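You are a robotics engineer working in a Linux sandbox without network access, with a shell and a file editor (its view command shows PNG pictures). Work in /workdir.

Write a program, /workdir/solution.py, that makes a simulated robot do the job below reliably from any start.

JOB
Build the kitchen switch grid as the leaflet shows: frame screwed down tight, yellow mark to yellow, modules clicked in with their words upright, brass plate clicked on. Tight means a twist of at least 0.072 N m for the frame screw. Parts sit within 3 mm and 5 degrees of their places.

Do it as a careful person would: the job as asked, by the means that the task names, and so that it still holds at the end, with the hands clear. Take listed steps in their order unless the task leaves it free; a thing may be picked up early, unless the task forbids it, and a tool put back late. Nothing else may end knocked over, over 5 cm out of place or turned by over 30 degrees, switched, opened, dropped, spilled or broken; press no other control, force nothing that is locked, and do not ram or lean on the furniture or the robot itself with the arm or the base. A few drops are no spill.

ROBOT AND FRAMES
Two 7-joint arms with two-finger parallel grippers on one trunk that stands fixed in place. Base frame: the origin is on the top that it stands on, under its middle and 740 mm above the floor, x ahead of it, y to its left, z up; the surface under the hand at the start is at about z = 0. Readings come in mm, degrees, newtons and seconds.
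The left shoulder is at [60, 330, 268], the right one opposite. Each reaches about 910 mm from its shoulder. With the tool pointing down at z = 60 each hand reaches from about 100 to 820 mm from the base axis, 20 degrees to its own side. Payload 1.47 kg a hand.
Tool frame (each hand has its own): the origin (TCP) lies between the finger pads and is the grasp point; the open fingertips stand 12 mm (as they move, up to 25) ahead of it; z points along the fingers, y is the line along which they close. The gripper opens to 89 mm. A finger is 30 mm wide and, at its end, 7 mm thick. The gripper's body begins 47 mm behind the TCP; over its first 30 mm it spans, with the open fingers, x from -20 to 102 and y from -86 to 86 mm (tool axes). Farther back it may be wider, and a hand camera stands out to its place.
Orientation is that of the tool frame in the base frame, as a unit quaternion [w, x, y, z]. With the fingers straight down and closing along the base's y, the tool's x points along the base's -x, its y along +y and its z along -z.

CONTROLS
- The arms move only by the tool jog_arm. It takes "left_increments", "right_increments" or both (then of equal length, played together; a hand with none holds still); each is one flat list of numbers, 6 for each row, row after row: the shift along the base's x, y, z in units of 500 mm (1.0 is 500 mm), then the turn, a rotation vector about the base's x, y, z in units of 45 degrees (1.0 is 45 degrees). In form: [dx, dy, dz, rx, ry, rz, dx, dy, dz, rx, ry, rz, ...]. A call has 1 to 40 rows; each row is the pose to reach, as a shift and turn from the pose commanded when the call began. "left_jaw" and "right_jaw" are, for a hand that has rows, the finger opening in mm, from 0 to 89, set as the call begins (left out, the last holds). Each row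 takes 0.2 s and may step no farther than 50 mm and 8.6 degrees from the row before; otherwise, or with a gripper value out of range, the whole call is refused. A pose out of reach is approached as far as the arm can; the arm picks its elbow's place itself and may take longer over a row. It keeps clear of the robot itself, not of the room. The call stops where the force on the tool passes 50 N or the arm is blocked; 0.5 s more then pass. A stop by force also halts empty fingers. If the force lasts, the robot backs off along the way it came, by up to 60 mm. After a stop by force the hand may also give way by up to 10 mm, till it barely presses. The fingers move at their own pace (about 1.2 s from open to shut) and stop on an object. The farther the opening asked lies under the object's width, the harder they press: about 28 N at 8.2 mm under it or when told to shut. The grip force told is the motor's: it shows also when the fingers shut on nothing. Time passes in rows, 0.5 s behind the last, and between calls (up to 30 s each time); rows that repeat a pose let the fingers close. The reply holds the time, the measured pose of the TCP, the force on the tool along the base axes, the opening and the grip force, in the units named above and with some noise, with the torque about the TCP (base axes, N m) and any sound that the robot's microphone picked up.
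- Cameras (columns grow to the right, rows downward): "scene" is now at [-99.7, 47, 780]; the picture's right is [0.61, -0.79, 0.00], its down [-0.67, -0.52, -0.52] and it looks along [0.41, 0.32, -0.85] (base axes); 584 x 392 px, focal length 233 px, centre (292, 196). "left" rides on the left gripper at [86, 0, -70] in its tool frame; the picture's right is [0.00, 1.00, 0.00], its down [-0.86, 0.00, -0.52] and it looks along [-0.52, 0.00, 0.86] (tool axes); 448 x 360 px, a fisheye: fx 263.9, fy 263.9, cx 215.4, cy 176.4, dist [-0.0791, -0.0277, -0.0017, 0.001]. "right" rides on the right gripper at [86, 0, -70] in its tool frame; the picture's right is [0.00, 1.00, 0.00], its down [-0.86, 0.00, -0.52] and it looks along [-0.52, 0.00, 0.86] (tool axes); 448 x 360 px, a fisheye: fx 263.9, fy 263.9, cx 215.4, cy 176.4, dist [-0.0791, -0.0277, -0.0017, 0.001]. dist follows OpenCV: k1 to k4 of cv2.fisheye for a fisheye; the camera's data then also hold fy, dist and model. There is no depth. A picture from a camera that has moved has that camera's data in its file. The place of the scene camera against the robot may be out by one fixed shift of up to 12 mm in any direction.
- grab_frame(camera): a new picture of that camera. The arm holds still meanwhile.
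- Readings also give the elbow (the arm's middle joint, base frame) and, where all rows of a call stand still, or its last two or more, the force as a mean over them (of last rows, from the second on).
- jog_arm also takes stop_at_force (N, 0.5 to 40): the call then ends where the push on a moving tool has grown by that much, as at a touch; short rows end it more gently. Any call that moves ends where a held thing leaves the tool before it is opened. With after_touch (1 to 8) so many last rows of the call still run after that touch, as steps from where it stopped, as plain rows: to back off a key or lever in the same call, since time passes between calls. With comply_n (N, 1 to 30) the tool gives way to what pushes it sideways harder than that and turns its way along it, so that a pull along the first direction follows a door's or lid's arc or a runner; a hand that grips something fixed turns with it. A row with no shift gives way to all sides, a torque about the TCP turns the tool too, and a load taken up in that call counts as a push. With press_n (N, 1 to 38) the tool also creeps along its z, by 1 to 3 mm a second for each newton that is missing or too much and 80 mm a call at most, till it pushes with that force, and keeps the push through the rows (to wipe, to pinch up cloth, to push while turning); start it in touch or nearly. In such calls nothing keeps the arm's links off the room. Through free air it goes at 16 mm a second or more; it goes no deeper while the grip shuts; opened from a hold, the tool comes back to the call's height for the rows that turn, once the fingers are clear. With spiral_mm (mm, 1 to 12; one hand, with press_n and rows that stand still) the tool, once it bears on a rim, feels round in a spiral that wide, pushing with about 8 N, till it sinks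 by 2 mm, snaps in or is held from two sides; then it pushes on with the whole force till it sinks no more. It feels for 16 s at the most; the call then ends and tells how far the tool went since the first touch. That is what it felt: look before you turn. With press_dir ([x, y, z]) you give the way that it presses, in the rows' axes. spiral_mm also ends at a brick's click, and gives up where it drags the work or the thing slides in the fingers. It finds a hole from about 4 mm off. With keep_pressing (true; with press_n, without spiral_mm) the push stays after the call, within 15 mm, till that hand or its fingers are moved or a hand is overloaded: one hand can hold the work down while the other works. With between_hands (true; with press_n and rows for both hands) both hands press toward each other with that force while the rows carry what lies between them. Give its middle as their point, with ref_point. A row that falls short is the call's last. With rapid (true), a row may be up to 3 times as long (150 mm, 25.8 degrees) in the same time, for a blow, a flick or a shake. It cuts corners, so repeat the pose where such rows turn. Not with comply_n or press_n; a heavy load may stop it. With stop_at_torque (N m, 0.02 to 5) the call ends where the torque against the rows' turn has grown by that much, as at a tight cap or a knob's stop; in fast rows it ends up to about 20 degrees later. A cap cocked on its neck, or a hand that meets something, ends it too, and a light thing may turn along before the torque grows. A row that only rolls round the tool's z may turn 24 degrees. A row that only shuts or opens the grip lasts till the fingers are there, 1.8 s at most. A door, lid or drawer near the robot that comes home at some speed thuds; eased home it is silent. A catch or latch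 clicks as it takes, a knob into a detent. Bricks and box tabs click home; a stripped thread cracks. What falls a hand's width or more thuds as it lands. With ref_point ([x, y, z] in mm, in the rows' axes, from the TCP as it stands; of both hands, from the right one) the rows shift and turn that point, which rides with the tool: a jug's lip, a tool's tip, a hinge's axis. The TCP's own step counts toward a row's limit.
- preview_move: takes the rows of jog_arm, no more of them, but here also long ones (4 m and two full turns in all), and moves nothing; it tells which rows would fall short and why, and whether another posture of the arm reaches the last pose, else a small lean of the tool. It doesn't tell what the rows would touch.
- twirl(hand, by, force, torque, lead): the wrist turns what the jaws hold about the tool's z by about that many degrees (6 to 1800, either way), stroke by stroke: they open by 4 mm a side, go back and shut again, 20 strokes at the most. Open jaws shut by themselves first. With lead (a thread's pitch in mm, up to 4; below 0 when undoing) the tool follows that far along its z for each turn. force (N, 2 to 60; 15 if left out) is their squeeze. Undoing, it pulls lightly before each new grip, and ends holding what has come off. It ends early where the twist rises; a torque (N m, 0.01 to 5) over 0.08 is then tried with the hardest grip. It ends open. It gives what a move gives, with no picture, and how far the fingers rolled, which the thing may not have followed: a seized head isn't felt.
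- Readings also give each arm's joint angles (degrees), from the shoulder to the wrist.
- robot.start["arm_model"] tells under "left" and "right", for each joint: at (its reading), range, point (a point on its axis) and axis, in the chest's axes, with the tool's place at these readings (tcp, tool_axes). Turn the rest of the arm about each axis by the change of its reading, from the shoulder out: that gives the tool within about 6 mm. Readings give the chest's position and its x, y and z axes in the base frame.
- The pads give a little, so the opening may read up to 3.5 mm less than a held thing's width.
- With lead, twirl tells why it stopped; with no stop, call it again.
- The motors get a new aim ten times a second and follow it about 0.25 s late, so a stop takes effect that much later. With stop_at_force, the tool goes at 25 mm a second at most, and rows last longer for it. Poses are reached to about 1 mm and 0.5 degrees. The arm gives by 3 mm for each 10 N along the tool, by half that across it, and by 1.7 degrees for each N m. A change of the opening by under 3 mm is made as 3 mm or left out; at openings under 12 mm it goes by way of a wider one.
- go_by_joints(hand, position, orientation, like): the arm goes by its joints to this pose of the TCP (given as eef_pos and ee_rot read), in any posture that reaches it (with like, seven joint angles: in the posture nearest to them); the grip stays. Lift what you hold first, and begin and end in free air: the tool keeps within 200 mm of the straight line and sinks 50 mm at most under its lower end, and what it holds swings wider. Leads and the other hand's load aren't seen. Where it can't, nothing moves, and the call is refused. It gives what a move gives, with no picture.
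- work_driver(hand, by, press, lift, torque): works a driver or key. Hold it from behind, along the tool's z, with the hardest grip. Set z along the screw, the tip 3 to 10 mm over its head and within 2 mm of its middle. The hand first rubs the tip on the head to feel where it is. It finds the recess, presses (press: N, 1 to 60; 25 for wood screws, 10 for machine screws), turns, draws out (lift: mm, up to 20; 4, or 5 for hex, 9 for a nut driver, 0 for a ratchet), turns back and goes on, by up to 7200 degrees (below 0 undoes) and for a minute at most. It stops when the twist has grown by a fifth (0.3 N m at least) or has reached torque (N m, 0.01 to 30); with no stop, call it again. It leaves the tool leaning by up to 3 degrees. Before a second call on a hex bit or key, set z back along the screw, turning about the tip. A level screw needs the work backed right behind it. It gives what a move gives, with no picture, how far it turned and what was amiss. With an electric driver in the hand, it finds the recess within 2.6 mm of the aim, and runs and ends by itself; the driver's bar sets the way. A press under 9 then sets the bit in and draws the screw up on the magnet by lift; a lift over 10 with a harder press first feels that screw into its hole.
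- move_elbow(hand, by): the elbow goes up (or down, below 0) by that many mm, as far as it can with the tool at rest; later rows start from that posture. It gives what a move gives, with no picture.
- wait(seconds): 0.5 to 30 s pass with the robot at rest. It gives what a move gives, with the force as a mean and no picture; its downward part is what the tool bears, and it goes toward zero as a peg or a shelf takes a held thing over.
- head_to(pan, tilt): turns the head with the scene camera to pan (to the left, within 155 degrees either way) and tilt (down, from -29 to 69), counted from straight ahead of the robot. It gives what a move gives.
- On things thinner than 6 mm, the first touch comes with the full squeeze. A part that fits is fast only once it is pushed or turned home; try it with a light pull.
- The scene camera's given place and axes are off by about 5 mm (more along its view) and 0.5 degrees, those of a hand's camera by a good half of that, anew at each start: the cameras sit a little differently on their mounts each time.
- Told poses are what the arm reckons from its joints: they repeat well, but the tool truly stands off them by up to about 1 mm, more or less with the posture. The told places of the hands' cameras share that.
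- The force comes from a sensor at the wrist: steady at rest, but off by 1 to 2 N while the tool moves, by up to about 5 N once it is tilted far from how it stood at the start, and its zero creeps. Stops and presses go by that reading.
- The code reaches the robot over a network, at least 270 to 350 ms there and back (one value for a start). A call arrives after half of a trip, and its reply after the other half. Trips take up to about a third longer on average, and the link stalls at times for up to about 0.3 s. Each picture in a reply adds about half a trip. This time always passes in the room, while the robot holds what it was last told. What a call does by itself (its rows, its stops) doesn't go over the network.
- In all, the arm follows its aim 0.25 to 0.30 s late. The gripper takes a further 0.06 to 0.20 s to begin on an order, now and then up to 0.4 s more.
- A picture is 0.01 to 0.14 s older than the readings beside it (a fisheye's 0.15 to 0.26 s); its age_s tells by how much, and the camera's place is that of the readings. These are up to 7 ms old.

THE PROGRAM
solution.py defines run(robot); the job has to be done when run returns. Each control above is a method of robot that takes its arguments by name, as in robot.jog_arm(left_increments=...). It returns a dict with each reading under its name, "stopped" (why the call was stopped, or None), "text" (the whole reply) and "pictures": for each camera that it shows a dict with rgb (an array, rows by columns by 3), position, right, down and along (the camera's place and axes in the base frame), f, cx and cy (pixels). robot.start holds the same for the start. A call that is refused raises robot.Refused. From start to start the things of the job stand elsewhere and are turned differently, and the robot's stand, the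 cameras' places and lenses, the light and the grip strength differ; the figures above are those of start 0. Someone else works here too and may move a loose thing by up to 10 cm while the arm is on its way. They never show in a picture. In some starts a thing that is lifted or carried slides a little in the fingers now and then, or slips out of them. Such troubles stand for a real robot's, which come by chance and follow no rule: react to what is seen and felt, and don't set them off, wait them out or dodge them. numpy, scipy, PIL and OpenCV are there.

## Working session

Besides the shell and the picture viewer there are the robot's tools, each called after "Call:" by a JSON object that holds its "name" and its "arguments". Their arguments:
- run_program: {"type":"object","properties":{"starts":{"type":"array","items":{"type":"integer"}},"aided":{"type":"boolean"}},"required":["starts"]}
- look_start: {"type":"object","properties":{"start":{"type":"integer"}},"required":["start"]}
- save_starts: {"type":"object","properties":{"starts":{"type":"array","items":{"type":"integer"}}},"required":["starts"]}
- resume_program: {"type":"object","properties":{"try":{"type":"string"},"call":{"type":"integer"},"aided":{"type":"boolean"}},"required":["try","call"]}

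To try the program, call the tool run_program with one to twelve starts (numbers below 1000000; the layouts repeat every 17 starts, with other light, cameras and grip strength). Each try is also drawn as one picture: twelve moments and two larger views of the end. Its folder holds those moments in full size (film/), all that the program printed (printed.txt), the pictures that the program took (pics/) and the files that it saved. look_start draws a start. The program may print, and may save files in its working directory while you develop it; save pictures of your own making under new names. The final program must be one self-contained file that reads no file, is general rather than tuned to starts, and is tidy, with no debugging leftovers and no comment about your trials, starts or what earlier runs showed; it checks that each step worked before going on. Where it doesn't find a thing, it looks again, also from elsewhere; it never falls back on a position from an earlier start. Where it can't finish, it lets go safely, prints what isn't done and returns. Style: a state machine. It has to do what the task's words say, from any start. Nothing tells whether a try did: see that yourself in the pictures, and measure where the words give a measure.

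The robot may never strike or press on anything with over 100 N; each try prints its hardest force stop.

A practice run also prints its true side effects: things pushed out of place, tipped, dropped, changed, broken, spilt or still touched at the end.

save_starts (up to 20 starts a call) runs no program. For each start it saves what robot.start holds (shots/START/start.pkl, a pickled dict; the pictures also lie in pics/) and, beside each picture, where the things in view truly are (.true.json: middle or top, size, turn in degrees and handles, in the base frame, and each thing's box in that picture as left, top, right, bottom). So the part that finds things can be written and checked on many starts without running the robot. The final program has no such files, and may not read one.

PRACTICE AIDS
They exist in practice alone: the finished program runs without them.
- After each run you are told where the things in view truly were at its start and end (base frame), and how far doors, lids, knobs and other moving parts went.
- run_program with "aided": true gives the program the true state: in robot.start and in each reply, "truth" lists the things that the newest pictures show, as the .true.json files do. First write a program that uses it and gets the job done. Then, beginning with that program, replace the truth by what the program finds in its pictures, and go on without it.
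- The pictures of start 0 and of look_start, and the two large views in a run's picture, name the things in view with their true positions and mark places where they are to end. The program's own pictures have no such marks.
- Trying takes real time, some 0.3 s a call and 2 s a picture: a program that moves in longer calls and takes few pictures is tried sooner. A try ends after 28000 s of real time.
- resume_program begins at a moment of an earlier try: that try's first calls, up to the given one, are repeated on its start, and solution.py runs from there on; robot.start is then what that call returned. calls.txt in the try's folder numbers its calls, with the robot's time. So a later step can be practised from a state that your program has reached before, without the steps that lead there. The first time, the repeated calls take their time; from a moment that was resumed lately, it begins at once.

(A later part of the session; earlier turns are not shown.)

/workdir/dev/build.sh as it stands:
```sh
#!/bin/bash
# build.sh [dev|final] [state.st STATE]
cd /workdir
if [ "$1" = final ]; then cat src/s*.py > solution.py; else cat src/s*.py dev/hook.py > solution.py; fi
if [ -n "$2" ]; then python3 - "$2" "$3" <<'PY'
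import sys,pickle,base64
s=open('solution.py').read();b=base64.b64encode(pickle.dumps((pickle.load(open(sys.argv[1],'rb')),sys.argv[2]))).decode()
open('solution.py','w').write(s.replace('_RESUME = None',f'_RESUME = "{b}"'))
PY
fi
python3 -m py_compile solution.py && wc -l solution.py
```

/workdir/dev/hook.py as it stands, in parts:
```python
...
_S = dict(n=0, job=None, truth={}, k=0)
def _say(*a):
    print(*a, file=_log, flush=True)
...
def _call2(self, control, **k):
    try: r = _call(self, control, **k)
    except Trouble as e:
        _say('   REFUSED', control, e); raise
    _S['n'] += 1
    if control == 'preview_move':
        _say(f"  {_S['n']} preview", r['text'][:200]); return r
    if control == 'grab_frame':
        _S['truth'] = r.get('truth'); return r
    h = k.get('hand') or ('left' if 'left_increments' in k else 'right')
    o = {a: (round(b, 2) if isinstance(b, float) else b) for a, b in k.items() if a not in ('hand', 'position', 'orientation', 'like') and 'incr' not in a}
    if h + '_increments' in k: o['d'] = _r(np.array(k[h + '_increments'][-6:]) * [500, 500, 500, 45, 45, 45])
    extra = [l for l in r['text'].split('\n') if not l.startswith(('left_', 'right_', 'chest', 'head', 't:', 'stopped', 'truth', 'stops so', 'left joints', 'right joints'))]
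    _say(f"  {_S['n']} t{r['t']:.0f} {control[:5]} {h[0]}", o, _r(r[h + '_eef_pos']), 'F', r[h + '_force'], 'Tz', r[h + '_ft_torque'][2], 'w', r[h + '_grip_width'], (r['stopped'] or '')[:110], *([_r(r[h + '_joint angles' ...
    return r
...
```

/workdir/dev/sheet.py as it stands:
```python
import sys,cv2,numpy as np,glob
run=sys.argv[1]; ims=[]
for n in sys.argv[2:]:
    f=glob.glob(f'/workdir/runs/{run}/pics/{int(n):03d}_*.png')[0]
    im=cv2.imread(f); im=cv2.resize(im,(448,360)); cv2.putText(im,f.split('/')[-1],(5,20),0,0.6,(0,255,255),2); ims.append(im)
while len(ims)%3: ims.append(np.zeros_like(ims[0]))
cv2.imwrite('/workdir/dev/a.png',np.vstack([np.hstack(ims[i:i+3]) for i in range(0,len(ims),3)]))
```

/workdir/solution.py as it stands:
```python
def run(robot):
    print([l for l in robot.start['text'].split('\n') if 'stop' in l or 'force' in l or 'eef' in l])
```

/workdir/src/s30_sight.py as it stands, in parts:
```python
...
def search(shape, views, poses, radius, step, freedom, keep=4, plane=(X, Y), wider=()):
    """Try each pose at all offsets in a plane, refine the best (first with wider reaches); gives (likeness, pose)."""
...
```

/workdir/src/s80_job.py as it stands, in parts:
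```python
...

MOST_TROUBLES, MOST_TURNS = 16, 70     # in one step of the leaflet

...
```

```bash
cd /workdir; cat > dev/q40.py <<'E'
import glob,re
for f in sorted(glob.glob('/workdir/runs/0[2345]*/log.txt')):
    L=open(f).read().split('\n')
    for i,l in enumerate(L):
        if "'stop_at_force': 3, 'd': [0.0, 0.0, -31.0" in l or "'stop_at_force': 3, 'd': [-0.0, 0.0, -31.0" in l or re.search(r"'stop_at_force': 3, 'd': \[-?0.0, -?0.0, -31.0",l):
            pos=lambda s:[float(x) for x in re.search(r"\} \[([^\]]*)\]",s).group(1).split(',')]
            j=i-1
            while 'jog_a' not in L[j]: j-=1
            a,b=pos(L[j]),pos(l)
            out=f"{f.split('/')[-2]:14s} {l.split()[0]:>4s} over {b[2]-(a[2]-27):5.1f} dxy {b[0]-a[0]:4.1f} {b[1]-a[1]:4.1f}"
            if 'spiral' in L[i+1]:
                c=pos(L[i+1]); t=int(L[i+1].split()[1][1:])-int(l.split()[1][1:])
                out+=f" -> over {c[2]-(a[2]-27):5.1f} dxy {c[0]-a[0]:4.1f} {c[1]-a[1]:4.1f} {t}s "+L[i+1].split('hand): ')[-1][:30]
            tw=[]
            for k in range(i,min(i+22,len(L))):
                if 'twirl' in L[k]: tw.append(str(int(L[k].split()[1][1:])-int([x for x in L[:k] if ' t' in x and x.split()[0].isdigit() and x.split()[1][0]=='t'][-1].split()[1][1:])))
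            print(out,'|',','.join(tw))
E
python3 dev/q40.py | tail -90
```

```text
031_start20     118 over   5.5 dxy  0.5  0.1 -> over   5.4 dxy  0.5  0.1 4s it sank and bears again, or is | 61,60
031_start20     166 over   3.7 dxy -0.1 -0.8 | 61,59
031_start21     105 over   7.1 dxy  0.0 -0.6 -> over   2.8 dxy  1.8 -2.1 8s it sank and bears again, or is | 60,57
031_start21     155 over   3.8 dxy  0.6 -0.1 | 59,67
031_start23      98 over   3.7 dxy -0.8  0.5 | 60,68
031_start23     143 over   7.1 dxy  0.2  0.4 -> over   3.1 dxy -0.9  0.7 8s it sank and bears again, or is | 61,59
031_start24     126 over   7.4 dxy  0.0 -0.2 -> over   3.5 dxy -1.1  0.7 7s it sank and bears again, or is | 60,59
031_start24     172 over  19.8 dxy  0.3 -0.2 -> over   7.2 dxy -0.7  0.1 5s it sank and bears again, or is | 61,70
031_start26     104 over   5.3 dxy  0.6  0.2 -> over   4.8 dxy  0.2  0.8 9s it sank and bears again, or is | 60,58
031_start27     101 over   4.2 dxy -0.3 -0.6 | 61,75
031_start27     145 over   4.1 dxy -0.2  0.2 -> over   8.6 dxy  2.0  3.7 10s the held thing left the tool;  | 60,66
031_start31     106 over   3.8 dxy  0.5  0.0 | 60,58
031_start31     148 over   8.6 dxy  0.7 -0.2 -> over   4.5 dxy  0.0  1.0 7s it sank and bears again, or is | 61,58
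031_start33     100 over   4.1 dxy  0.4  0.8 | 62,60
031_start33     188 over   5.3 dxy  0.1 -0.7 -> over   5.4 dxy -0.2 -1.1 17s   189 t558 jog_a l {'press_n': | 61,59
032_start18      92 over   4.3 dxy  0.6  0.0 | 61,68
032_start18     129 over   2.7 dxy  0.1  0.2 | 60,59
032_start19      93 over   4.6 dxy  0.1  0.0 -> over   4.6 dxy -0.2 -0.4 17s   94 t247 jog_a r {'press_n':  | 60,58
032_start19     137 over  20.6 dxy -0.3  0.7 -> over   7.9 dxy -0.4 -0.7 5s it sank and bears again, or is | 61,61,26
032_start21      99 over  20.1 dxy  0.6  0.9 -> over   3.9 dxy  1.3  2.4 9s it sank and bears again, or is | 60,57
032_start21     139 over   7.1 dxy  0.9 -0.5 -> over   3.3 dxy  0.0 -0.3 6s it sank and bears again, or is | 60,64,13
032_start24     117 over   7.9 dxy -0.1  0.4 -> over   4.3 dxy -0.4 -1.1 7s it sank and bears again, or is | 60,59
032_start24     158 over   4.2 dxy -0.4 -0.1 | 61,60
032_start26     120 over   3.1 dxy  0.0 -0.1 | 61,67
032_start26     200 over   4.1 dxy  0.2 -0.8 | 61,60
032_start29      98 over   8.6 dxy  0.3 -0.9 -> over   5.0 dxy  0.6 -1.2 5s it sank and bears again, or is | 61,59
032_start29     140 over   4.0 dxy  0.8  0.1 | 60,61
032_start30     120 over   5.3 dxy  0.4  0.3 -> over   8.1 dxy -3.9 -2.9 13s the held thing left the tool;  | 60,60
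032_start30     163 over   5.4 dxy  0.7  0.2 -> over   5.4 dxy  0.7  0.1 5s it sank and bears again, or is | 60,49
032_start34      93 over   3.9 dxy  0.0 -0.3 | 52,79,60,20
032_start34     138 over   3.2 dxy -0.4  0.8 | 61,60,39
032_start35      92 over  19.2 dxy  0.0 -0.3 -> over   3.7 dxy  1.7 -0.9 7s it sank and bears again, or is | 60,58
032_start35     167 over   4.6 dxy -0.6  0.8 -> over   5.0 dxy -1.3  0.6 17s   168 t520 jog_a r {'press_n': | 60,58
032_start36      94 over   5.9 dxy  0.6  0.7 -> over   1.9 dxy -0.6 -1.0 6s it sank and bears again, or is | 60,57
032_start36     136 over   3.4 dxy -0.1 -0.3 | 60,57
032_start37     139 over   4.5 dxy  0.2 -0.2 -> over   4.5 dxy  0.2 -0.4 6s it sank and bears again, or is | 59,66
032_start37     179 over   4.0 dxy -0.5 -0.1 | 61,70
032_start38      96 over   4.2 dxy  0.2  0.3 | 61,62,27
032_start38     142 over   8.1 dxy  0.5 -0.9 -> over   4.7 dxy -0.8 -0.8 8s it sank and bears again, or is | 60,48
033_start39     232 over  17.1 dxy -0.4  0.0 -> over   1.3 dxy  0.7 -0.4 6s it sank and bears again, or is | 60,60,21,61
033_start39     416 over   3.9 dxy  0.5  0.0 | 59,59
033_start46     339 over   4.3 dxy -0.4 -0.7 -> over   5.2 dxy -0.7 -0.3 15s it sank and bears again, or is | 60,58
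033_start49     149 over   7.7 dxy  0.7 -0.3 -> over   3.6 dxy  2.0 -0.7 8s it sank and bears again, or is | 59,59
033_start49     222 over   2.9 dxy  0.1  0.7 | 60,58
037_start56     178 over   1.7 dxy  0.8 -0.6 | 61,67
037_start56     297 over   5.1 dxy  0.6  0.2 -> over   5.0 dxy  0.5  0.3 6s it sank and bears again, or is | 61,59
037_start59     203 over   8.2 dxy  0.3 -0.1 -> over   4.1 dxy -1.1 -0.1 7s it sank and bears again, or is | 60,72
037_start59     369 over  20.1 dxy -0.4 -0.2 -> over   3.8 dxy -0.1 -0.6 5s it sank and bears again, or is | 60,59
037_start62     239 over  18.2 dxy  0.0 -0.1 -> over   5.9 dxy -1.5  1.5 6s it sank and bears again, or is | 59,69
037_start66     210 over   4.3 dxy  0.8  0.0 -> over   4.2 dxy  0.8  0.1 4s it sank and bears again, or is | 60,57
037_start66     364 over  18.9 dxy -0.1  0.2 -> over   2.6 dxy  0.7  0.8 5s it sank and bears again, or is | 59,59
038_start100     93 over   5.8 dxy  0.0 -0.3 -> over   2.1 dxy  0.9 -0.5 5s it sank and bears again, or is | 60,58
038_start100    131 over   5.1 dxy  0.7 -0.3 -> over   1.3 dxy  0.9 -1.6 7s it sank and bears again, or is | 60,59
038_start101    100 over  19.9 dxy  0.7 -0.8 -> over   3.8 dxy  1.2 -2.0 12s it sank and bears again, or is | 62,60,61,20
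038_start101    180 over  20.5 dxy -0.1 -0.4 -> over   4.6 dxy -2.1 -1.3 8s it sank and bears again, or is | 60,59
038_start102     93 over   7.1 dxy  0.7  0.1 -> over   2.8 dxy  0.3  1.1 6s it sank and bears again, or is | 52,61,67,3
038_start102    142 over   3.1 dxy -0.5  0.5 | 60,67
038_start103    111 over   3.5 dxy  0.4  0.8 | 60,56
038_start103    151 over   7.3 dxy  0.1 -0.1 -> over   3.7 dxy  0.9  0.3 4s it sank and bears again, or is | 61,59
038_start104     91 over   3.3 dxy -0.3  0.4 | 62,76,76,60
038_start104    133 over   7.3 dxy  0.3  0.2 -> over   3.2 dxy -1.0 -0.4 7s it sank and bears again, or is | 62,60
038_start105     93 over   3.5 dxy -0.2 -0.8 | 61,60,59,34
038_start105    137 over   3.2 dxy -0.2 -0.4 | 60,59
038_start107     91 over   8.8 dxy  0.4  0.1 -> over   4.9 dxy  1.8  0.4 7s it sank and bears again, or is | 60,76
038_start107    167 over   4.3 dxy -0.1  0.6 -> over   4.2 dxy -0.4  0.7 7s it sank and bears again, or is | 61,70
038_start108     91 over   6.8 dxy  0.4  0.7 -> over   2.8 dxy -0.6 -0.4 7s it sank and bears again, or is | 62,57
038_start108    132 over  19.9 dxy -0.2 -0.1 -> over   3.6 dxy -0.6  2.2 7s it sank and bears again, or is | 60,60
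038_start109     95 over   7.6 dxy  0.2 -0.3 -> over   3.6 dxy -2.0  0.2 7s it sank and bears again, or is | 60,67,61,63
038_start109    141 over   6.4 dxy  0.7 -0.2 -> over   6.4 dxy  0.8 -0.5 5s it sank and bears again, or is | 59,59
040_start85     112 over   5.4 dxy -0.6  0.4 -> over   5.5 dxy -0.7  0.4 3s it sank and bears again, or is | 51,58
040_start85     176 over   3.7 dxy  0.4  0.7 | 60,58
040_start87     141 over   9.0 dxy  0.4 -0.9 -> over   5.5 dxy  1.0 -0.8 6s it sank and bears again, or is | 61,58
040_start87     183 over   4.4 dxy  0.0 -0.4 | 61,60
040_start88     121 over   2.9 dxy -0.2 -0.1 | 59,58
040_start88     163 over   2.6 dxy -0.3 -0.8 | 60,57
040_start95     115 over   2.8 dxy  1.1 -0.3 | 61,57
040_start95     156 over   7.0 dxy  0.7 -0.1 -> over   3.6 dxy  0.2 -0.9 6s it sank and bears again, or is | 60,59
047_start110    102 over   5.3 dxy  0.3 -1.0 -> over   5.3 dxy -0.7 -1.4 8s the force on the tool passed i | 61,59
047_start110    142 over  16.6 dxy  0.2 -0.1 -> over   2.7 dxy  1.3 -0.8 5s it sank and bears again, or is | 61,60,3,2
050_start105    114 over   7.5 dxy -0.2 -0.4 -> over   3.7 dxy -0.3 -1.0 6s it sank and bears again, or is | 60,61
050_start105    158 over   3.5 dxy  0.2 -0.8 | 60,58
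050_start106    114 over  19.2 dxy -0.3 -0.2 -> over   3.9 dxy  0.0  0.5 5s it sank and bears again, or is | 60,59
050_start106    160 over   6.5 dxy  0.0 -0.2 -> over   6.6 dxy -0.1 -0.1 5s it sank and bears again, or is | 60,58
050_start108    114 over   8.3 dxy  0.2  0.7 -> over   4.6 dxy  0.4 -0.6 7s it sank and bears again, or is | 60,59
050_start108    204 over  20.5 dxy  0.6 -0.6 -> over   4.7 dxy  0.0  0.6 6s it sank and bears again, or is | 61,60
050_start110    114 over   2.5 dxy -0.9 -0.4 | 61,59
050_start110    153 over   5.2 dxy  0.4 -0.9 -> over   5.1 dxy  0.5 -0.9 4s it sank and bears again, or is | 61,58
050_start112    123 over   3.3 dxy  0.2 -0.2 | 61,59
050_start112    166 over   3.6 dxy  0.3 -0.5 | 61,71,13
050_start118    148 over   8.2 dxy  0.2  0.3 -> over   4.3 dxy  0.7  1.3 4s it sank and bears again, or is | 60,68,69,3
```

```bash
cd /workdir; sed -n '205,224p' runs/051_start126/calls.txt | tr '\n' ';'; echo; sed -n '205,224p' runs/053_start126/calls.txt | tr '\n' ';'; echo;  sed -n '205,224p' runs/054_start126/calls.txt | tr '\n' ';'; echo; ls runs/054_start126; grep -h twirl runs/0[345]*/log.txt | sed 's/.*w [0-9.]* //' | cut -c1-110 | sed 's/[0-9.]\+/N/g; s/\[.*//' | sort | uniq -c | sort -rn | head; python3 dev/sheet.py 051_start126 183 184 193 196 217 228 229 239 243
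```

```text
205 624.2 s grab_frame;206 624.9 s preview_move;207 626.1 s jog_arm;208 628.5 s jog_arm;209 632.9 s jog_arm;210 634.6 s jog_arm;211 635.8 s jog_arm;212 638.7 s jog_arm;213 640.0 s jog_arm;214 642.1 s jog_arm;215 649.7 s twirl;216 651.0 s jog_arm;217 721.9 s twirl;218 723.2 s jog_arm;219 784.7 s twirl;220 786.0 s jog_arm;221 788.4 s twirl;222 790.3 s jog_arm;223 791.8 s jog_arm;224 795.8 s go_by_joints;
205 634.0 s grab_frame;206 634.6 s preview_move;207 635.9 s jog_arm;208 638.2 s jog_arm;209 644.9 s jog_arm;210 646.8 s jog_arm;211 648.0 s jog_arm;212 650.2 s jog_arm;213 651.4 s jog_arm;214 653.3 s jog_arm;215 713.3 s twirl;216 714.6 s jog_arm;217 772.4 s twirl;218 773.7 s jog_arm;219 835.5 s twirl;220 836.7 s jog_arm;221 881.2 s twirl;222 882.9 s jog_arm;223 884.4 s jog_arm;
205 624.2 s grab_frame;206 624.9 s preview_move;207 626.1 s jog_arm;208 628.5 s jog_arm;209 632.9 s jog_arm;210 634.6 s jog_arm;211 635.8 s jog_arm;212 638.7 s jog_arm;213 640.0 s jog_arm;214 642.1 s jog_arm;215 649.7 s twirl;216 651.0 s jog_arm;217 721.9 s twirl;218 723.2 s jog_arm;219 784.7 s twirl;220 786.0 s jog_arm;221 788.4 s twirl;222 790.3 s jog_arm;223 884.4 s jog_arm;224 888.3 s go_by_joints;
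calls.txt
film
film.png
printed.txt
solution.py
     68  
     50  fingers rolled: N strokes: N
     47 it turns too hard, or the strokes slip, at about N N m 
     41 it turns too hard, or the strokes slip, at about N N m fingers rolled: N strokes: N
      3 the grip shut on nothing 
      1 the jaws are shut, and hold nothing 
```

View /workdir/dev/a.png

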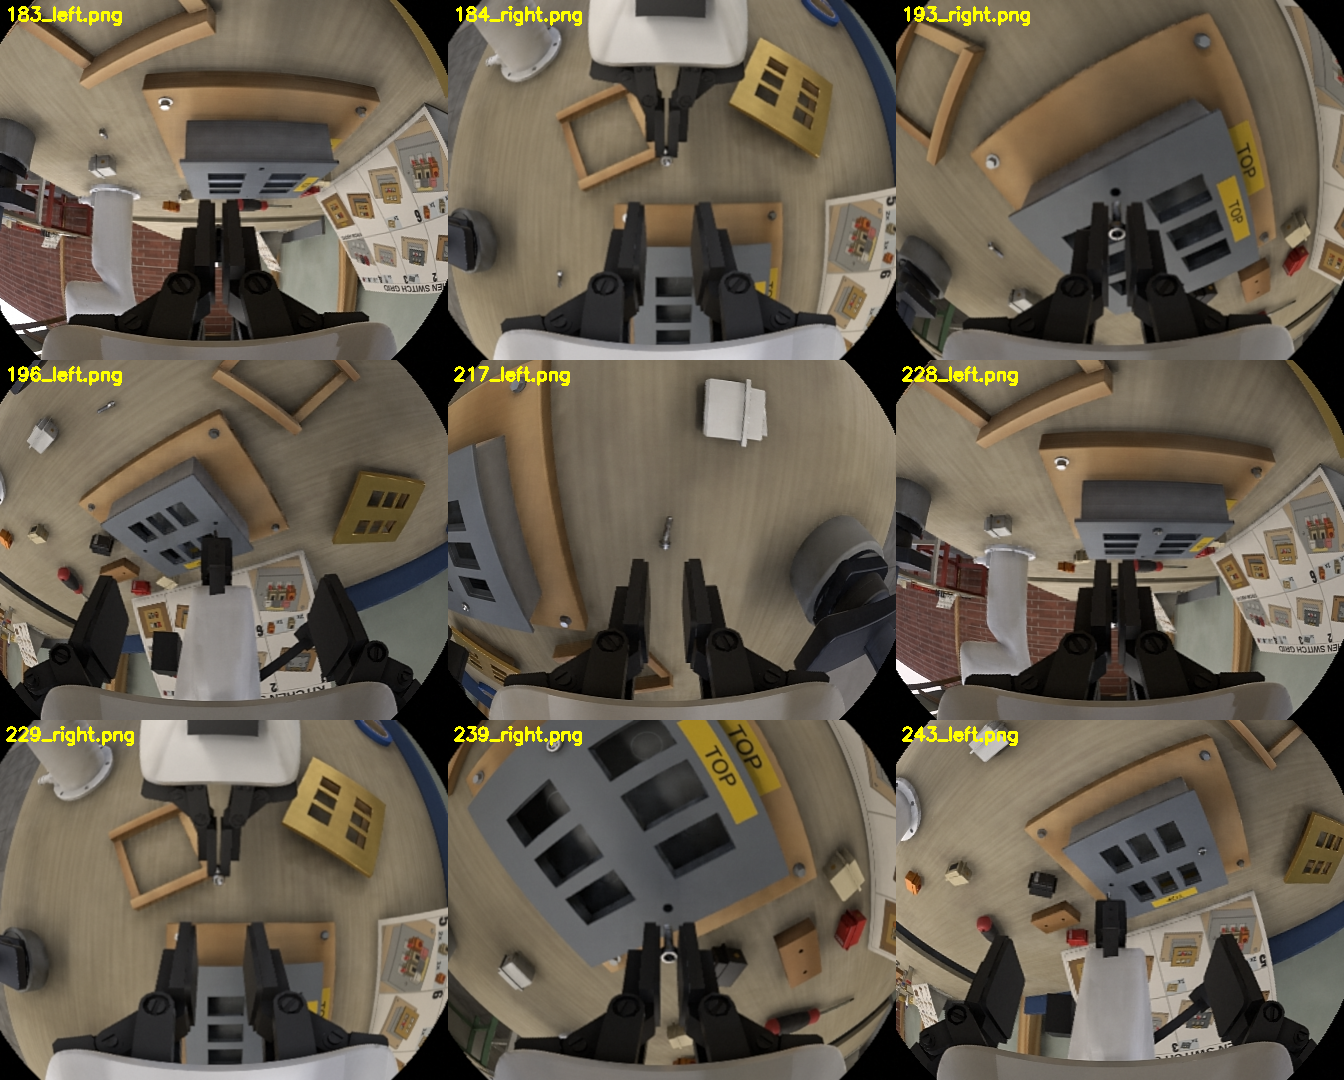

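```bash
cd /workdir; python3 - <<'E'
def load(r):
    L=[l.split() for l in open(f'runs/{r}/calls.txt') if l.strip()]
    t=[0]+[float(l[1]) for l in L]
    return {int(l[0]):(l[3],round(t[i+1]-t[i],1)) for i,l in enumerate(L)}
a=load('051_start126')
for r,lo,hi in (('052_start126',1,132),('053_start126',133,223),('054_start126',224,574)):
    b=load(r)
    print(r,[(n,a[n][0][:5],a[n][1],b[n][1]) for n in range(lo,hi+1) if n in b and abs(a[n][1]-b[n][1])>0.75 and a[n][0]!='go_by_joints'])
E
```

```text
052_start126 []
053_start126 [(175, 'twirl', 56.8, 66.5), (209, 'jog_a', 4.4, 6.7), (215, 'twirl', 7.6, 60.0), (217, 'twirl', 70.9, 57.8), (221, 'twirl', 2.4, 44.5)]
054_start126 [(253, 'work_', 20.8, 72.5), (266, 'work_', 50.1, 62.9), (277, 'work_', 11.9, 63.1), (315, 'jog_a', 1.9, 2.7), (327, 'jog_a', 3.0, 1.9), (401, 'jog_a', 3.2, 1.6), (526, 'jog_a', 3.4, 8.5), (559, 'jog_a', 2.7, 1.6), (566, 'jog_a', 5.2, 1.4)]
```

```bash
cd /workdir; python3 - <<'E'
import glob,re
for f in sorted(glob.glob('/workdir/runs/0[345]*/log.txt')):
    L=[l for l in open(f).read().split('\n') if re.match(r'\s+\d+ t\d+',l)]
    for i,l in enumerate(L):
        if ' work_ ' in l:
            d=int(l.split()[1][1:])-int(L[i-1].split()[1][1:])
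            if d>24: print(f.split('/')[-2],l.split()[0],d,l.split(' w ')[1][:230])
E
for r in runs/051_start12[0-8] runs/046*; do echo -n "$r "; awk 'NR>1 && ($4=="twirl"||$4=="work_driver"){printf "%s%.0f ", substr($4,1,1),$2-p} {p=$2}' $r/calls.txt; echo; done
```

```text
031_start24 248 45 33.5 the twist has grown turned: 36.0
038_start107 221 34 33.5 the twist has grown turned: 46.0
038_start109 192 37 32.4 it turns freely and follows no thread turned: 363.0
038_start109 202 63 32.0 the bit has found no recess turned: 0.0
runs/051_start120 t60 t58 t59 t59 t65 t20 w22 w22 
runs/051_start121 t60 t59 t61 t59 w20 w21 
runs/051_start122 t59 t60 t35 t60 t60 w22 w23 
runs/051_start123 t59 t59 t34 t59 t58 w20 w13 w23 
runs/051_start124 t60 t67 t60 t67 w22 w22 
runs/051_start125 t60 t58 t60 t60 w22 w19 
runs/051_start126 t61 t57 t8 t71 t62 t2 w21 w50 w12 
runs/051_start127 t60 t58 t60 t58 w34 w24 
runs/051_start128 t61 t58 t60 t68 w20 w22 
runs/046_start110 
runs/046_start111 t62 t59 t61 t59 w21 w22 
runs/046_start112 t62 t59 t60 t68 w24 w22 
runs/046_start113 t60 t57 t61 t64 w20 w25 
runs/046_start114 t60 t58 t60 t59 w20 w21 
runs/046_start115 t60 t66 t60 t58 w22 w23 
runs/046_start116 t60 t58 t60 t59 w20 w22 
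runs/046_start117 t60 t59 t62 t59 w21 w23 
runs/046_start118 t60 t59 t60 t58 w23 w17 
runs/046_start119 t52 t58 t60 t59 w31 w20 
```

```bash
cd /workdir; python3 - <<'E'
import cv2,numpy as np
ims=[]
for n in ('288_left','291_right','302_left','305_right','314_left','317_right'):
    im=cv2.imread(f'runs/051_start126/pics/{n}.png')
    c=im[100:240,140:310] if 'right' in n else im[90:230,130:300]
    c=cv2.resize(c,None,fx=3.5,fy=3.5,interpolation=cv2.INTER_CUBIC); cv2.putText(c,n,(5,20),0,0.6,(0,255,255),2); ims.append(c)
cv2.imwrite('dev/a.png',np.vstack([np.hstack(ims[0::2]),np.hstack(ims[1::2])]))
E
```

```text
(no output)
```

View /workdir/dev/a.png

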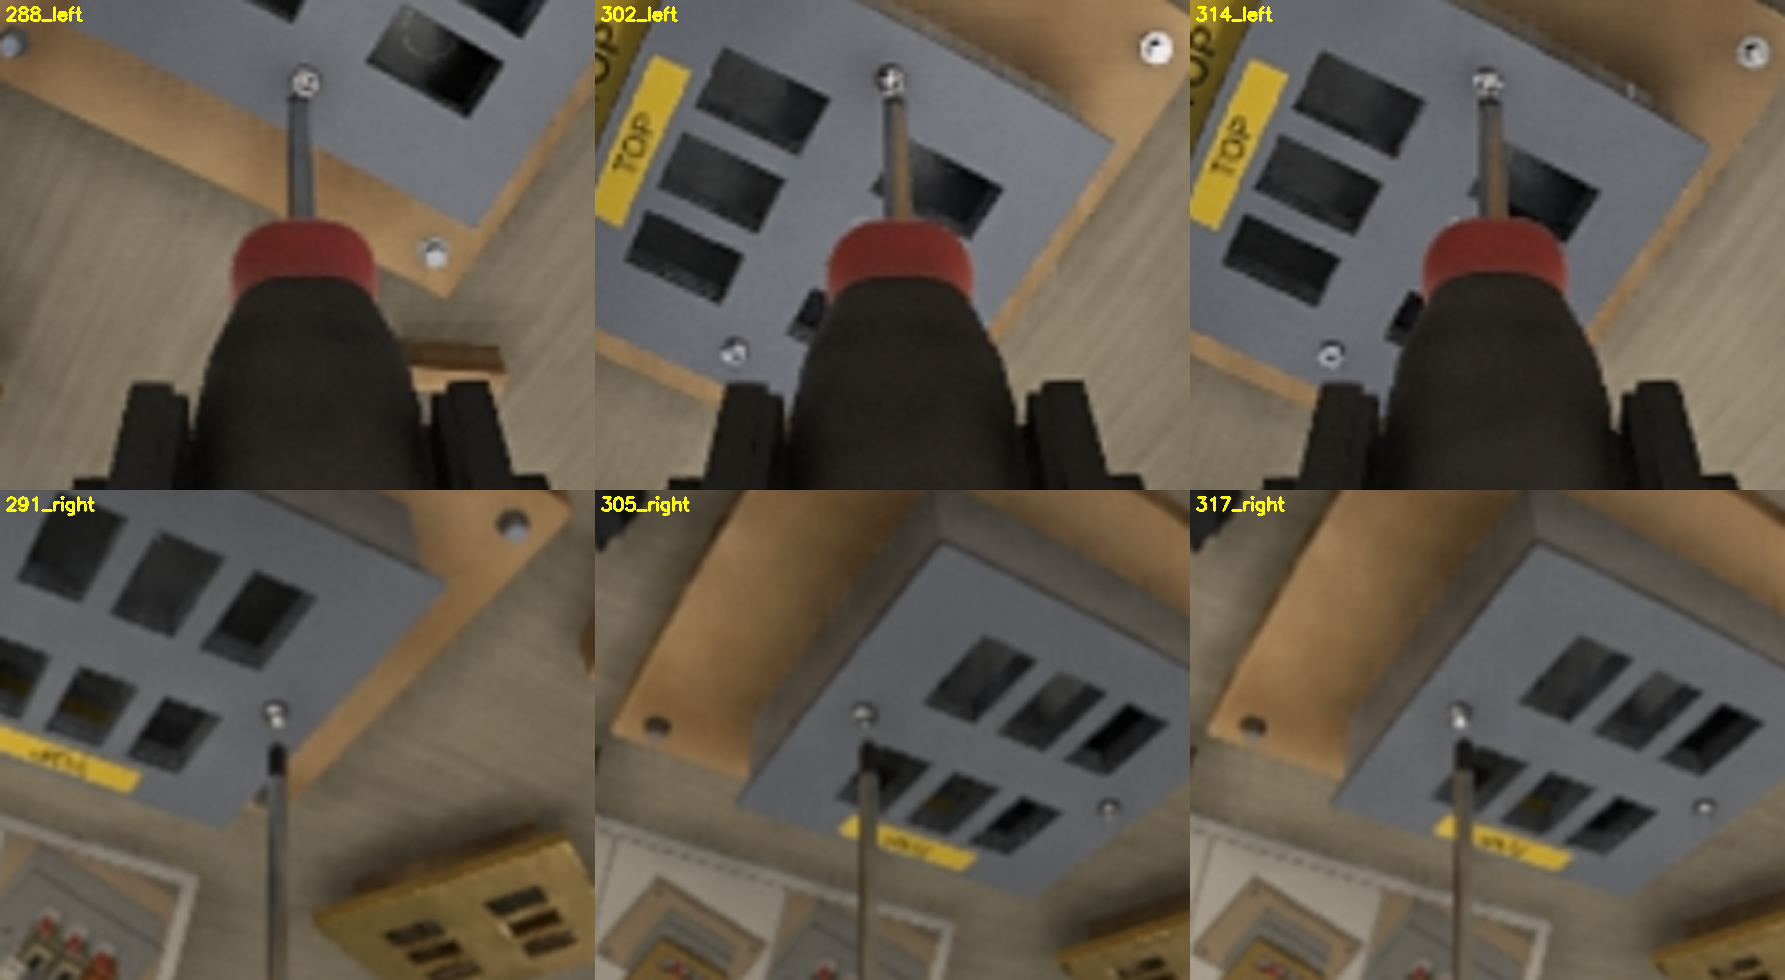

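View /workdir/runs/051_start129/film.png

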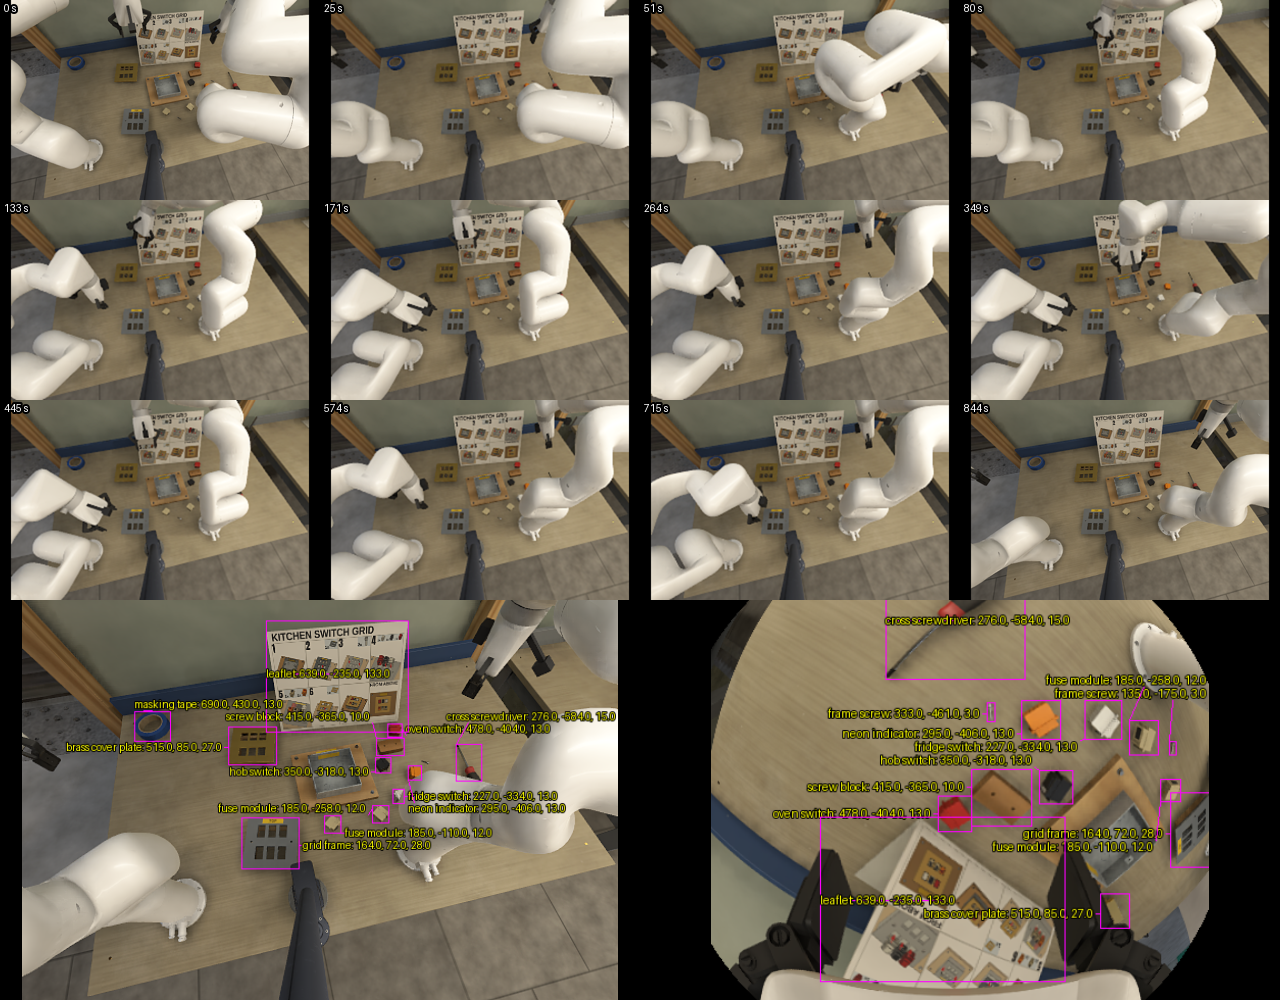

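```bash
cd /workdir; for r in runs/*_start{10,27,44,61,78,95,112}; do [ -f $r/log.txt ] && { echo $r; grep -m2 "grip\|TROUBLE" $r/log.txt | cut -c1-150; }; done; awk 'NR>43 && NR<110{printf "%s:%s%.1f ", $1,substr($4,1,2),$2-p} {p=$2}' runs/051_start129/calls.txt; ls shots | tr '\n' ' '
```

```text
runs/031_start27
   grip right fit 40 50 lean 0 [164.4, 71.3, 34.7] True
   grip left pass 4 16 lean 0 [135.2, -178.9, 3.8] True
runs/040_start95
   grip right fit 40 50 lean 0 [164.3, 71.8, 34.7] True
!! TROUBLE Trouble DROP
runs/050_start112
   grip right fit 40 50 lean 0 [164.3, 71.5, 34.0] True
!! TROUBLE Trouble DROP
44:wa31.5 45:go2.1 46:gr0.4 47:go6.7 48:go1.6 49:gr0.4 50:go2.1 51:go5.3 52:gr0.3 53:go6.9 54:go1.5 55:gr0.4 56:wa1.9 57:go6.6 58:gr0.3 59:go2.6 60:gr0.3 61:go2.3 62:gr0.4 63:go2.1 64:gr0.3 65:go2.2 66:gr0.3 67:go7.0 68:gr0.3 69:go2.8 70:gr0.3 71:go2.6 72:gr0.4 73:go2.6 74:gr0.4 75:go2.0 76:gr0.3 77:go20.3 78:gr0.4 79:go4.8 80:gr0.3 81:go2.8 82:gr0.3 83:go5.8 84:gr0.4 85:go2.7 86:gr0.4 87:go2.5 88:gr0.4 89:go2.1 90:gr0.3 91:go3.6 92:gr0.4 93:go1.8 94:gr0.3 95:go2.0 96:gr0.4 97:go22.5 98:go1.6 99:gr0.4 100:wa1.8 101:go1.8 102:go5.3 103:gr0.4 104:go7.0 105:go1.7 106:gr0.3 107:wa1.9 108:go6.6 109:gr0.4 0 1 10 11 12 13 14 15 16 2 3 4 5 6 7 8 9 
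```

```bash
cd /workdir; python3 - <<'E'
s=open('dev/hook.py').read()
s=s.replace("""    return r
Rig.call = _call2""","""    st = [l for l in r['text'].split('\\n') if l.startswith('stops so')]
    if st and st != _S.get('st'):
        _S['st'] = st; _say('!! FORCE', st[0]); print('FORCE', _S['n'], control, o, st[0])
    return r
Rig.call = _call2""")
open('dev/hook.py','w').write(s)
E
dev/build.sh dev; sed -i 's/^MOST_TROUBLES, MOST_TURNS = 16, 70/MOST_TROUBLES, MOST_TURNS = 5, 70/' solution.py
```

```text
2356 solution.py
```

Call:
{"name": "run_program", "arguments": {"starts": [129,121,126], "aided": false}}

```text
start 129: the program ran to its end; ended at 427 s after 152 calls; force stops 0; side effects: none; picture: runs/055_start129/film.png
truly, at the start (base frame, mm): grid frame middle [164.0, 72.0, 28.0], turned -103.0 degrees; frame screw middle [333.0, -461.0, 3.0], turned 114.0 degrees; frame screw middle [135.0, -175.0, 3.0], turned -14.0 degrees; oven switch middle [478.0, -404.0, 13.0], turned 161.0 degrees; hob switch middle [350.0, -318.0, 13.0], turned 104.0 degrees; fridge switch middle [227.0, -334.0, 13.0], turned -85.0 degrees; neon indicator middle [295.0, -406.0, 13.0], turned -105.0 degrees; fuse module middle [185.0, -110.0, 12.0], turned 38.0 degrees; fuse module middle [185.0, -258.0, 12.0], turned 123.0 degrees; brass cover plate middle [515.0, 85.0, 27.0], turned -101.0 degrees; screw block middle [415.0, -365.0, 10.0], turned -90.0 degrees; batten rest middle [515.0, 85.0, 11.0], turned -101.0 degrees; leaflet middle [639.0, -235.0, 133.0], turned -96.0 degrees; cross screwdriver middle [276.0, -584.0, 15.0], turned -5.0 degrees
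truly, at the end (base frame, mm): grid frame middle [164.0, 72.0, 28.0], turned -103.0 degrees; frame screw middle [333.0, -461.0, 3.0], turned 114.0 degrees; frame screw middle [135.0, -175.0, 3.0], turned -14.0 degrees; oven switch middle [478.0, -404.0, 13.0], turned 161.0 degrees; hob switch middle [350.0, -318.0, 13.0], turned 104.0 degrees; fridge switch middle [227.0, -334.0, 13.0], turned -85.0 degrees; neon indicator middle [295.0, -406.0, 13.0], turned -105.0 degrees; fuse module middle [185.0, -110.0, 12.0], turned 38.0 degrees; fuse module middle [185.0, -258.0, 12.0], turned 123.0 degrees; brass cover plate middle [515.0, 85.0, 27.0], turned -101.0 degrees; cross screwdriver middle [276.0, -584.0, 15.0], turned -5.0 degrees; screw block middle [415.0, -365.0, 10.0], turned -90.0 degrees; leaflet middle [639.0, -235.0, 133.0], turned -96.0 degrees; masking tape middle [690.0, 430.0, 13.0], turned -90.0 degrees
PICK: no hand gets at the frame
PICK: no hand gets at the frame
PICK: no hand gets at the frame
PICK: no hand gets at the frame
PICK: no hand gets at the frame
Not done: frame not fitted, left screw not fitted, right screw not fitted, oven switch not fitted, hob switch not fitted, fridge switch not fitted, neon not fitted, middle fuse not fitted, right fuse not fitted, brass plate not fitted, left screw not tight, right screw not tight
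sim 427.1 calls 152

start 121: the program ran to its end; ended at 1635 s after 622 calls; force stops 0; side effects: none; picture: runs/055_start121/film.png
truly, at the start (base frame, mm): grid frame middle [300.0, 282.0, 28.0], turned -114.0 degrees; frame screw middle [303.0, -154.0, 3.0], turned 179.0 degrees; frame screw middle [389.0, 153.0, 3.0], turned -94.0 degrees; oven switch middle [213.0, -13.0, 13.0], turned -20.0 degrees; hob switch middle [498.0, -16.0, 13.0], turned 71.0 degrees; fridge switch middle [346.0, -225.0, 13.0], turned 94.0 degrees; neon indicator middle [218.0, -300.0, 13.0], turned -73.0 degrees; fuse module middle [198.0, -93.0, 12.0], turned 7.0 degrees; fuse module middle [479.0, -83.0, 12.0], turned -50.0 degrees; brass cover plate middle [527.0, 239.0, 27.0], turned -80.0 degrees; batten rest middle [527.0, 239.0, 11.0], turned -80.0 degrees; batten rest middle [300.0, 282.0, 11.0], turned -114.0 degrees; screw block middle [415.0, -215.0, 10.0], turned -90.0 degrees; leaflet middle [647.0, -139.0, 133.0], turned -92.0 degrees; cross screwdriver middle [345.0, -422.0, 15.0], turned -35.0 degrees
truly, at the end (base frame, mm): grid frame middle [341.0, 0.0, 56.0], turned -90.0 degrees; oven switch middle [372.0, 31.0, 59.0], turned -90.0 degrees; hob switch middle [372.0, 0.0, 59.0], turned -90.0 degrees; fridge switch middle [372.0, -31.0, 59.0], turned -90.0 degrees; neon indicator middle [310.0, 31.0, 59.0], turned -90.0 degrees; fuse module middle [310.0, 0.0, 58.0], turned -90.0 degrees; fuse module middle [310.0, -31.0, 58.0], turned -90.0 degrees; brass cover plate middle [341.0, 0.0, 67.0], turned -90.0 degrees; cross screwdriver middle [347.0, -421.0, 15.0], turned -35.0 degrees; batten rest middle [300.0, 282.0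, 11.0], turned -114.0 degrees; screw block middle [415.0, -215.0, 10.0], turned -90.0 degrees; batten rest middle [528.0, 238.0, 11.0], turned -80.0 degrees; masking tape middle [690.0, 580.0, 13.0], turned -90.0 degrees
PICK: the fingers close to 0.0 mm on the left screw
PICK: the left screw is not where it was
HAND_OVER: the right arm was stopped on its way: stopped (right hand): the held thing left the tool; the commanded pose is now the measured one
HAND_OVER: the left arm was stopped on its way: stopped (left hand): the held thing left the tool; the commanded pose is now the measured one
PICK: the right hand was stopped: stopped in row 6 (right hand): the held thing left the tool; the commanded pose is now the measured one
HAND_OVER: the right arm was stopped on its way: stopped (right hand): the held thing left the tool; the commanded pose is now the measured one
The switch grid is built.
sim 1634.6 calls 621

start 126: the program ran to its end; ended at 1359 s after 483 calls; force stops 0; side effects: none; picture: runs/055_start126/film.png
truly, at the start (base frame, mm): grid frame middle [226.0, 159.0, 28.0], turned -66.0 degrees; frame screw middle [492.0, -103.0, 3.0], turned -78.0 degrees; frame screw middle [162.0, -33.0, 3.0], turned -165.0 degrees; oven switch middle [486.0, -268.0, 13.0], turned -26.0 degrees; hob switch middle [334.0, -221.0, 13.0], turned -50.0 degrees; fridge switch middle [121.0, -123.0, 13.0], turned -2.0 degrees; neon indicator middle [180.0, -452.0, 13.0], turned -150.0 degrees; fuse module middle [234.0, -328.0, 12.0], turned -19.0 degrees; fuse module middle [485.0, -189.0, 12.0], turned -158.0 degrees; brass cover plate middle [481.0, 226.0, 27.0], turned -118.0 degrees; leaflet middle [628.0, -141.0, 133.0], turned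 -90.0 degrees; batten rest middle [481.0, 226.0, 11.0], turned -118.0 degrees; cross screwdriver middle [429.0, -447.0, 15.0], turned -30.0 degrees; screw block middle [415.0, -265.0, 10.0], turned -90.0 degrees; batten rest middle [226.0, 159.0, 11.0], turned -66.0 degrees
truly, at the end (base frame, mm): grid frame middle [340.0, -50.0, 56.0], turned -90.0 degrees; oven switch middle [372.0, -19.0, 59.0], turned -90.0 degrees; hob switch middle [372.0, -50.0, 59.0], turned -91.0 degrees; fridge switch middle [372.0, -81.0, 60.0], turned -90.0 degrees; neon indicator middle [310.0, -19.0, 59.0], turned -90.0 degrees; fuse module middle [310.0, -81.0, 58.0], turned -90.0 degrees; fuse module middle [310.0, -50.0, 58.0], turned -90.0 degrees; brass cover plate middle [340.0, -50.0, 67.0], turned -90.0 degrees; cross screwdriver middle [430.0, -447.0, 15.0], turned -30.0 degrees; screw block middle [415.0, -265.0, 10.0], turned -90.0 degrees; batten rest middle [481.0, 226.0, 11.0], turned -118.0 degrees; masking tape middle [690.0, 530.0, 13.0], turned -90.0 degrees
The switch grid is built.
sim 1359.1 calls 483
```

```bash
cd /workdir; cat dev/rs.py; sed -n '40,75p' runs/055_start129/log.txt | cut -c1-200; ls runs/055_start129/*.st | head
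```

```text
from data import *
from h1 import toolof,TN,MID
src=open('hook.py').read()
exec(src[src.index('def _restore'):src.index('_snap = ')])
_J={}
def job_at(f):
    """job restored to the state saved with picture f, and its view"""
    d=load(f)
    if 'j' not in _J: _J['j']=Job(R(load('/workdir/shots/1/start.pkl')))
    j=_J['j'];import copy as c;_restore(j,c.deepcopy(d['state']));j.rig.now=d['read']
    v=View(j.rig,d['cam'],d);v.rgb=d['rgb'];v.truth=d.get('truth');v.f=f;v.mounts=dict(v.mounts)
    return j,v
def pics(run,pat): return sorted(glob.glob(f'/workdir/runs/{run}/v*{pat}*.pkl'))
def job_st(f):
    d=load(f);n=int(f.split('start')[1].split('/')[0])
    j=Job(R(load('/workdir/shots/1/start.pkl')));import copy as c;_restore(j,c.deepcopy(d));j.rig.now=d['read'];return j
  38 snap left
  39 t86 go_by l {} [387.9, 211.5, 208.3] F [0.1, 0.3, 0.0] Tz 0.03 w 88.7  
  40 snap left
  41 t89 go_by l {} [307.0, 84.7, 207.8] F [0.0, 0.5, -0.4] Tz 0.06 w 88.7  
  42 t92 go_by l {} [221.3, 188.0, 207.8] F [-0.3, 0.4, 0.0] Tz 0.05 w 88.7  
  43 snap left
== pick_frame call 43 cpu 41
!! TROUBLE HemmedIn no hand gets at the frame
== recover_frame call 43 cpu 41
  44 t124 wait r {'seconds': 0.5} [568.2, -42.8, 208.0] F [0.5, 1.2, -0.1] Tz 0.08 w 88.7  
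== rake_frame call 44 cpu 41
== find_frame call 44 cpu 41
  45 t126 go_by l {} [178.1, 95.1, 197.4] F [0.1, 0.4, -0.3] Tz 0.03 w 88.7  
  46 snap left
   settle 0.68 rest 0 [4.9, -46.6, 12.0] 77
  47 t130 go_by l {} [240.6, 40.0, 411.6] F [0.1, 0.1, -0.1] Tz 0.01 w 88.7  
  48 t136 go_by l {} [180.8, 116.6, 186.6] F [-0.1, 0.4, -0.2] Tz 0.01 w 88.7  
  49 snap left
   settle 0.71 rest 0 [-0.3, 0.1, 0.1] 77
== rake_frame call 49 cpu 43
== find_frame call 49 cpu 43
  50 t143 go_by l {} [239.2, 38.9, 411.5] F [0.0, 0.2, -0.2] Tz 0.02 w 88.7  
  51 t144 go_by l {} [177.5, 95.0, 197.0] F [0.1, 0.0, 0.0] Tz 0.03 w 88.7  
  52 snap left
   settle 0.69 rest 0 [5.4, -46.0, 12.0] 77
  53 t149 go_by l {} [241.2, 40.4, 410.3] F [-0.2, 0.4, 0.0] Tz 0.04 w 88.7  
  54 t155 go_by l {} [180.6, 117.1, 187.0] F [-0.2, 0.0, 0.2] Tz 0.01 w 88.7  
  55 snap left
   settle 0.71 rest 0 [-0.2, 0.1, -0.0] 77
== pick_frame call 55 cpu 45
!! TROUBLE HemmedIn no hand gets at the frame
== recover_frame call 55 cpu 45
  56 t157 wait r {'seconds': 0.5} [568.2, -42.8, 208.0] F [0.5, 1.3, 0.0] Tz 0.08 w 88.7  
== find_frame call 56 cpu 45
  57 t164 go_by l {} [516.2, 139.6, 206.8] F [-0.6, 0.4, 0.2] Tz 0.05 w 88.7  
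  58 snap left
runs/055_start129/s0000_find_box.st
runs/055_start129/s0001_survey.st
runs/055_start129/s0043_pick_frame.st
runs/055_start129/s0043_recover_frame.st
runs/055_start129/s0044_find_frame.st
runs/055_start129/s0044_rake_frame.st
runs/055_start129/s0049_find_frame.st
runs/055_start129/s0049_rake_frame.st
runs/055_start129/s0055_pick_frame.st
runs/055_start129/s0055_recover_frame.st
```

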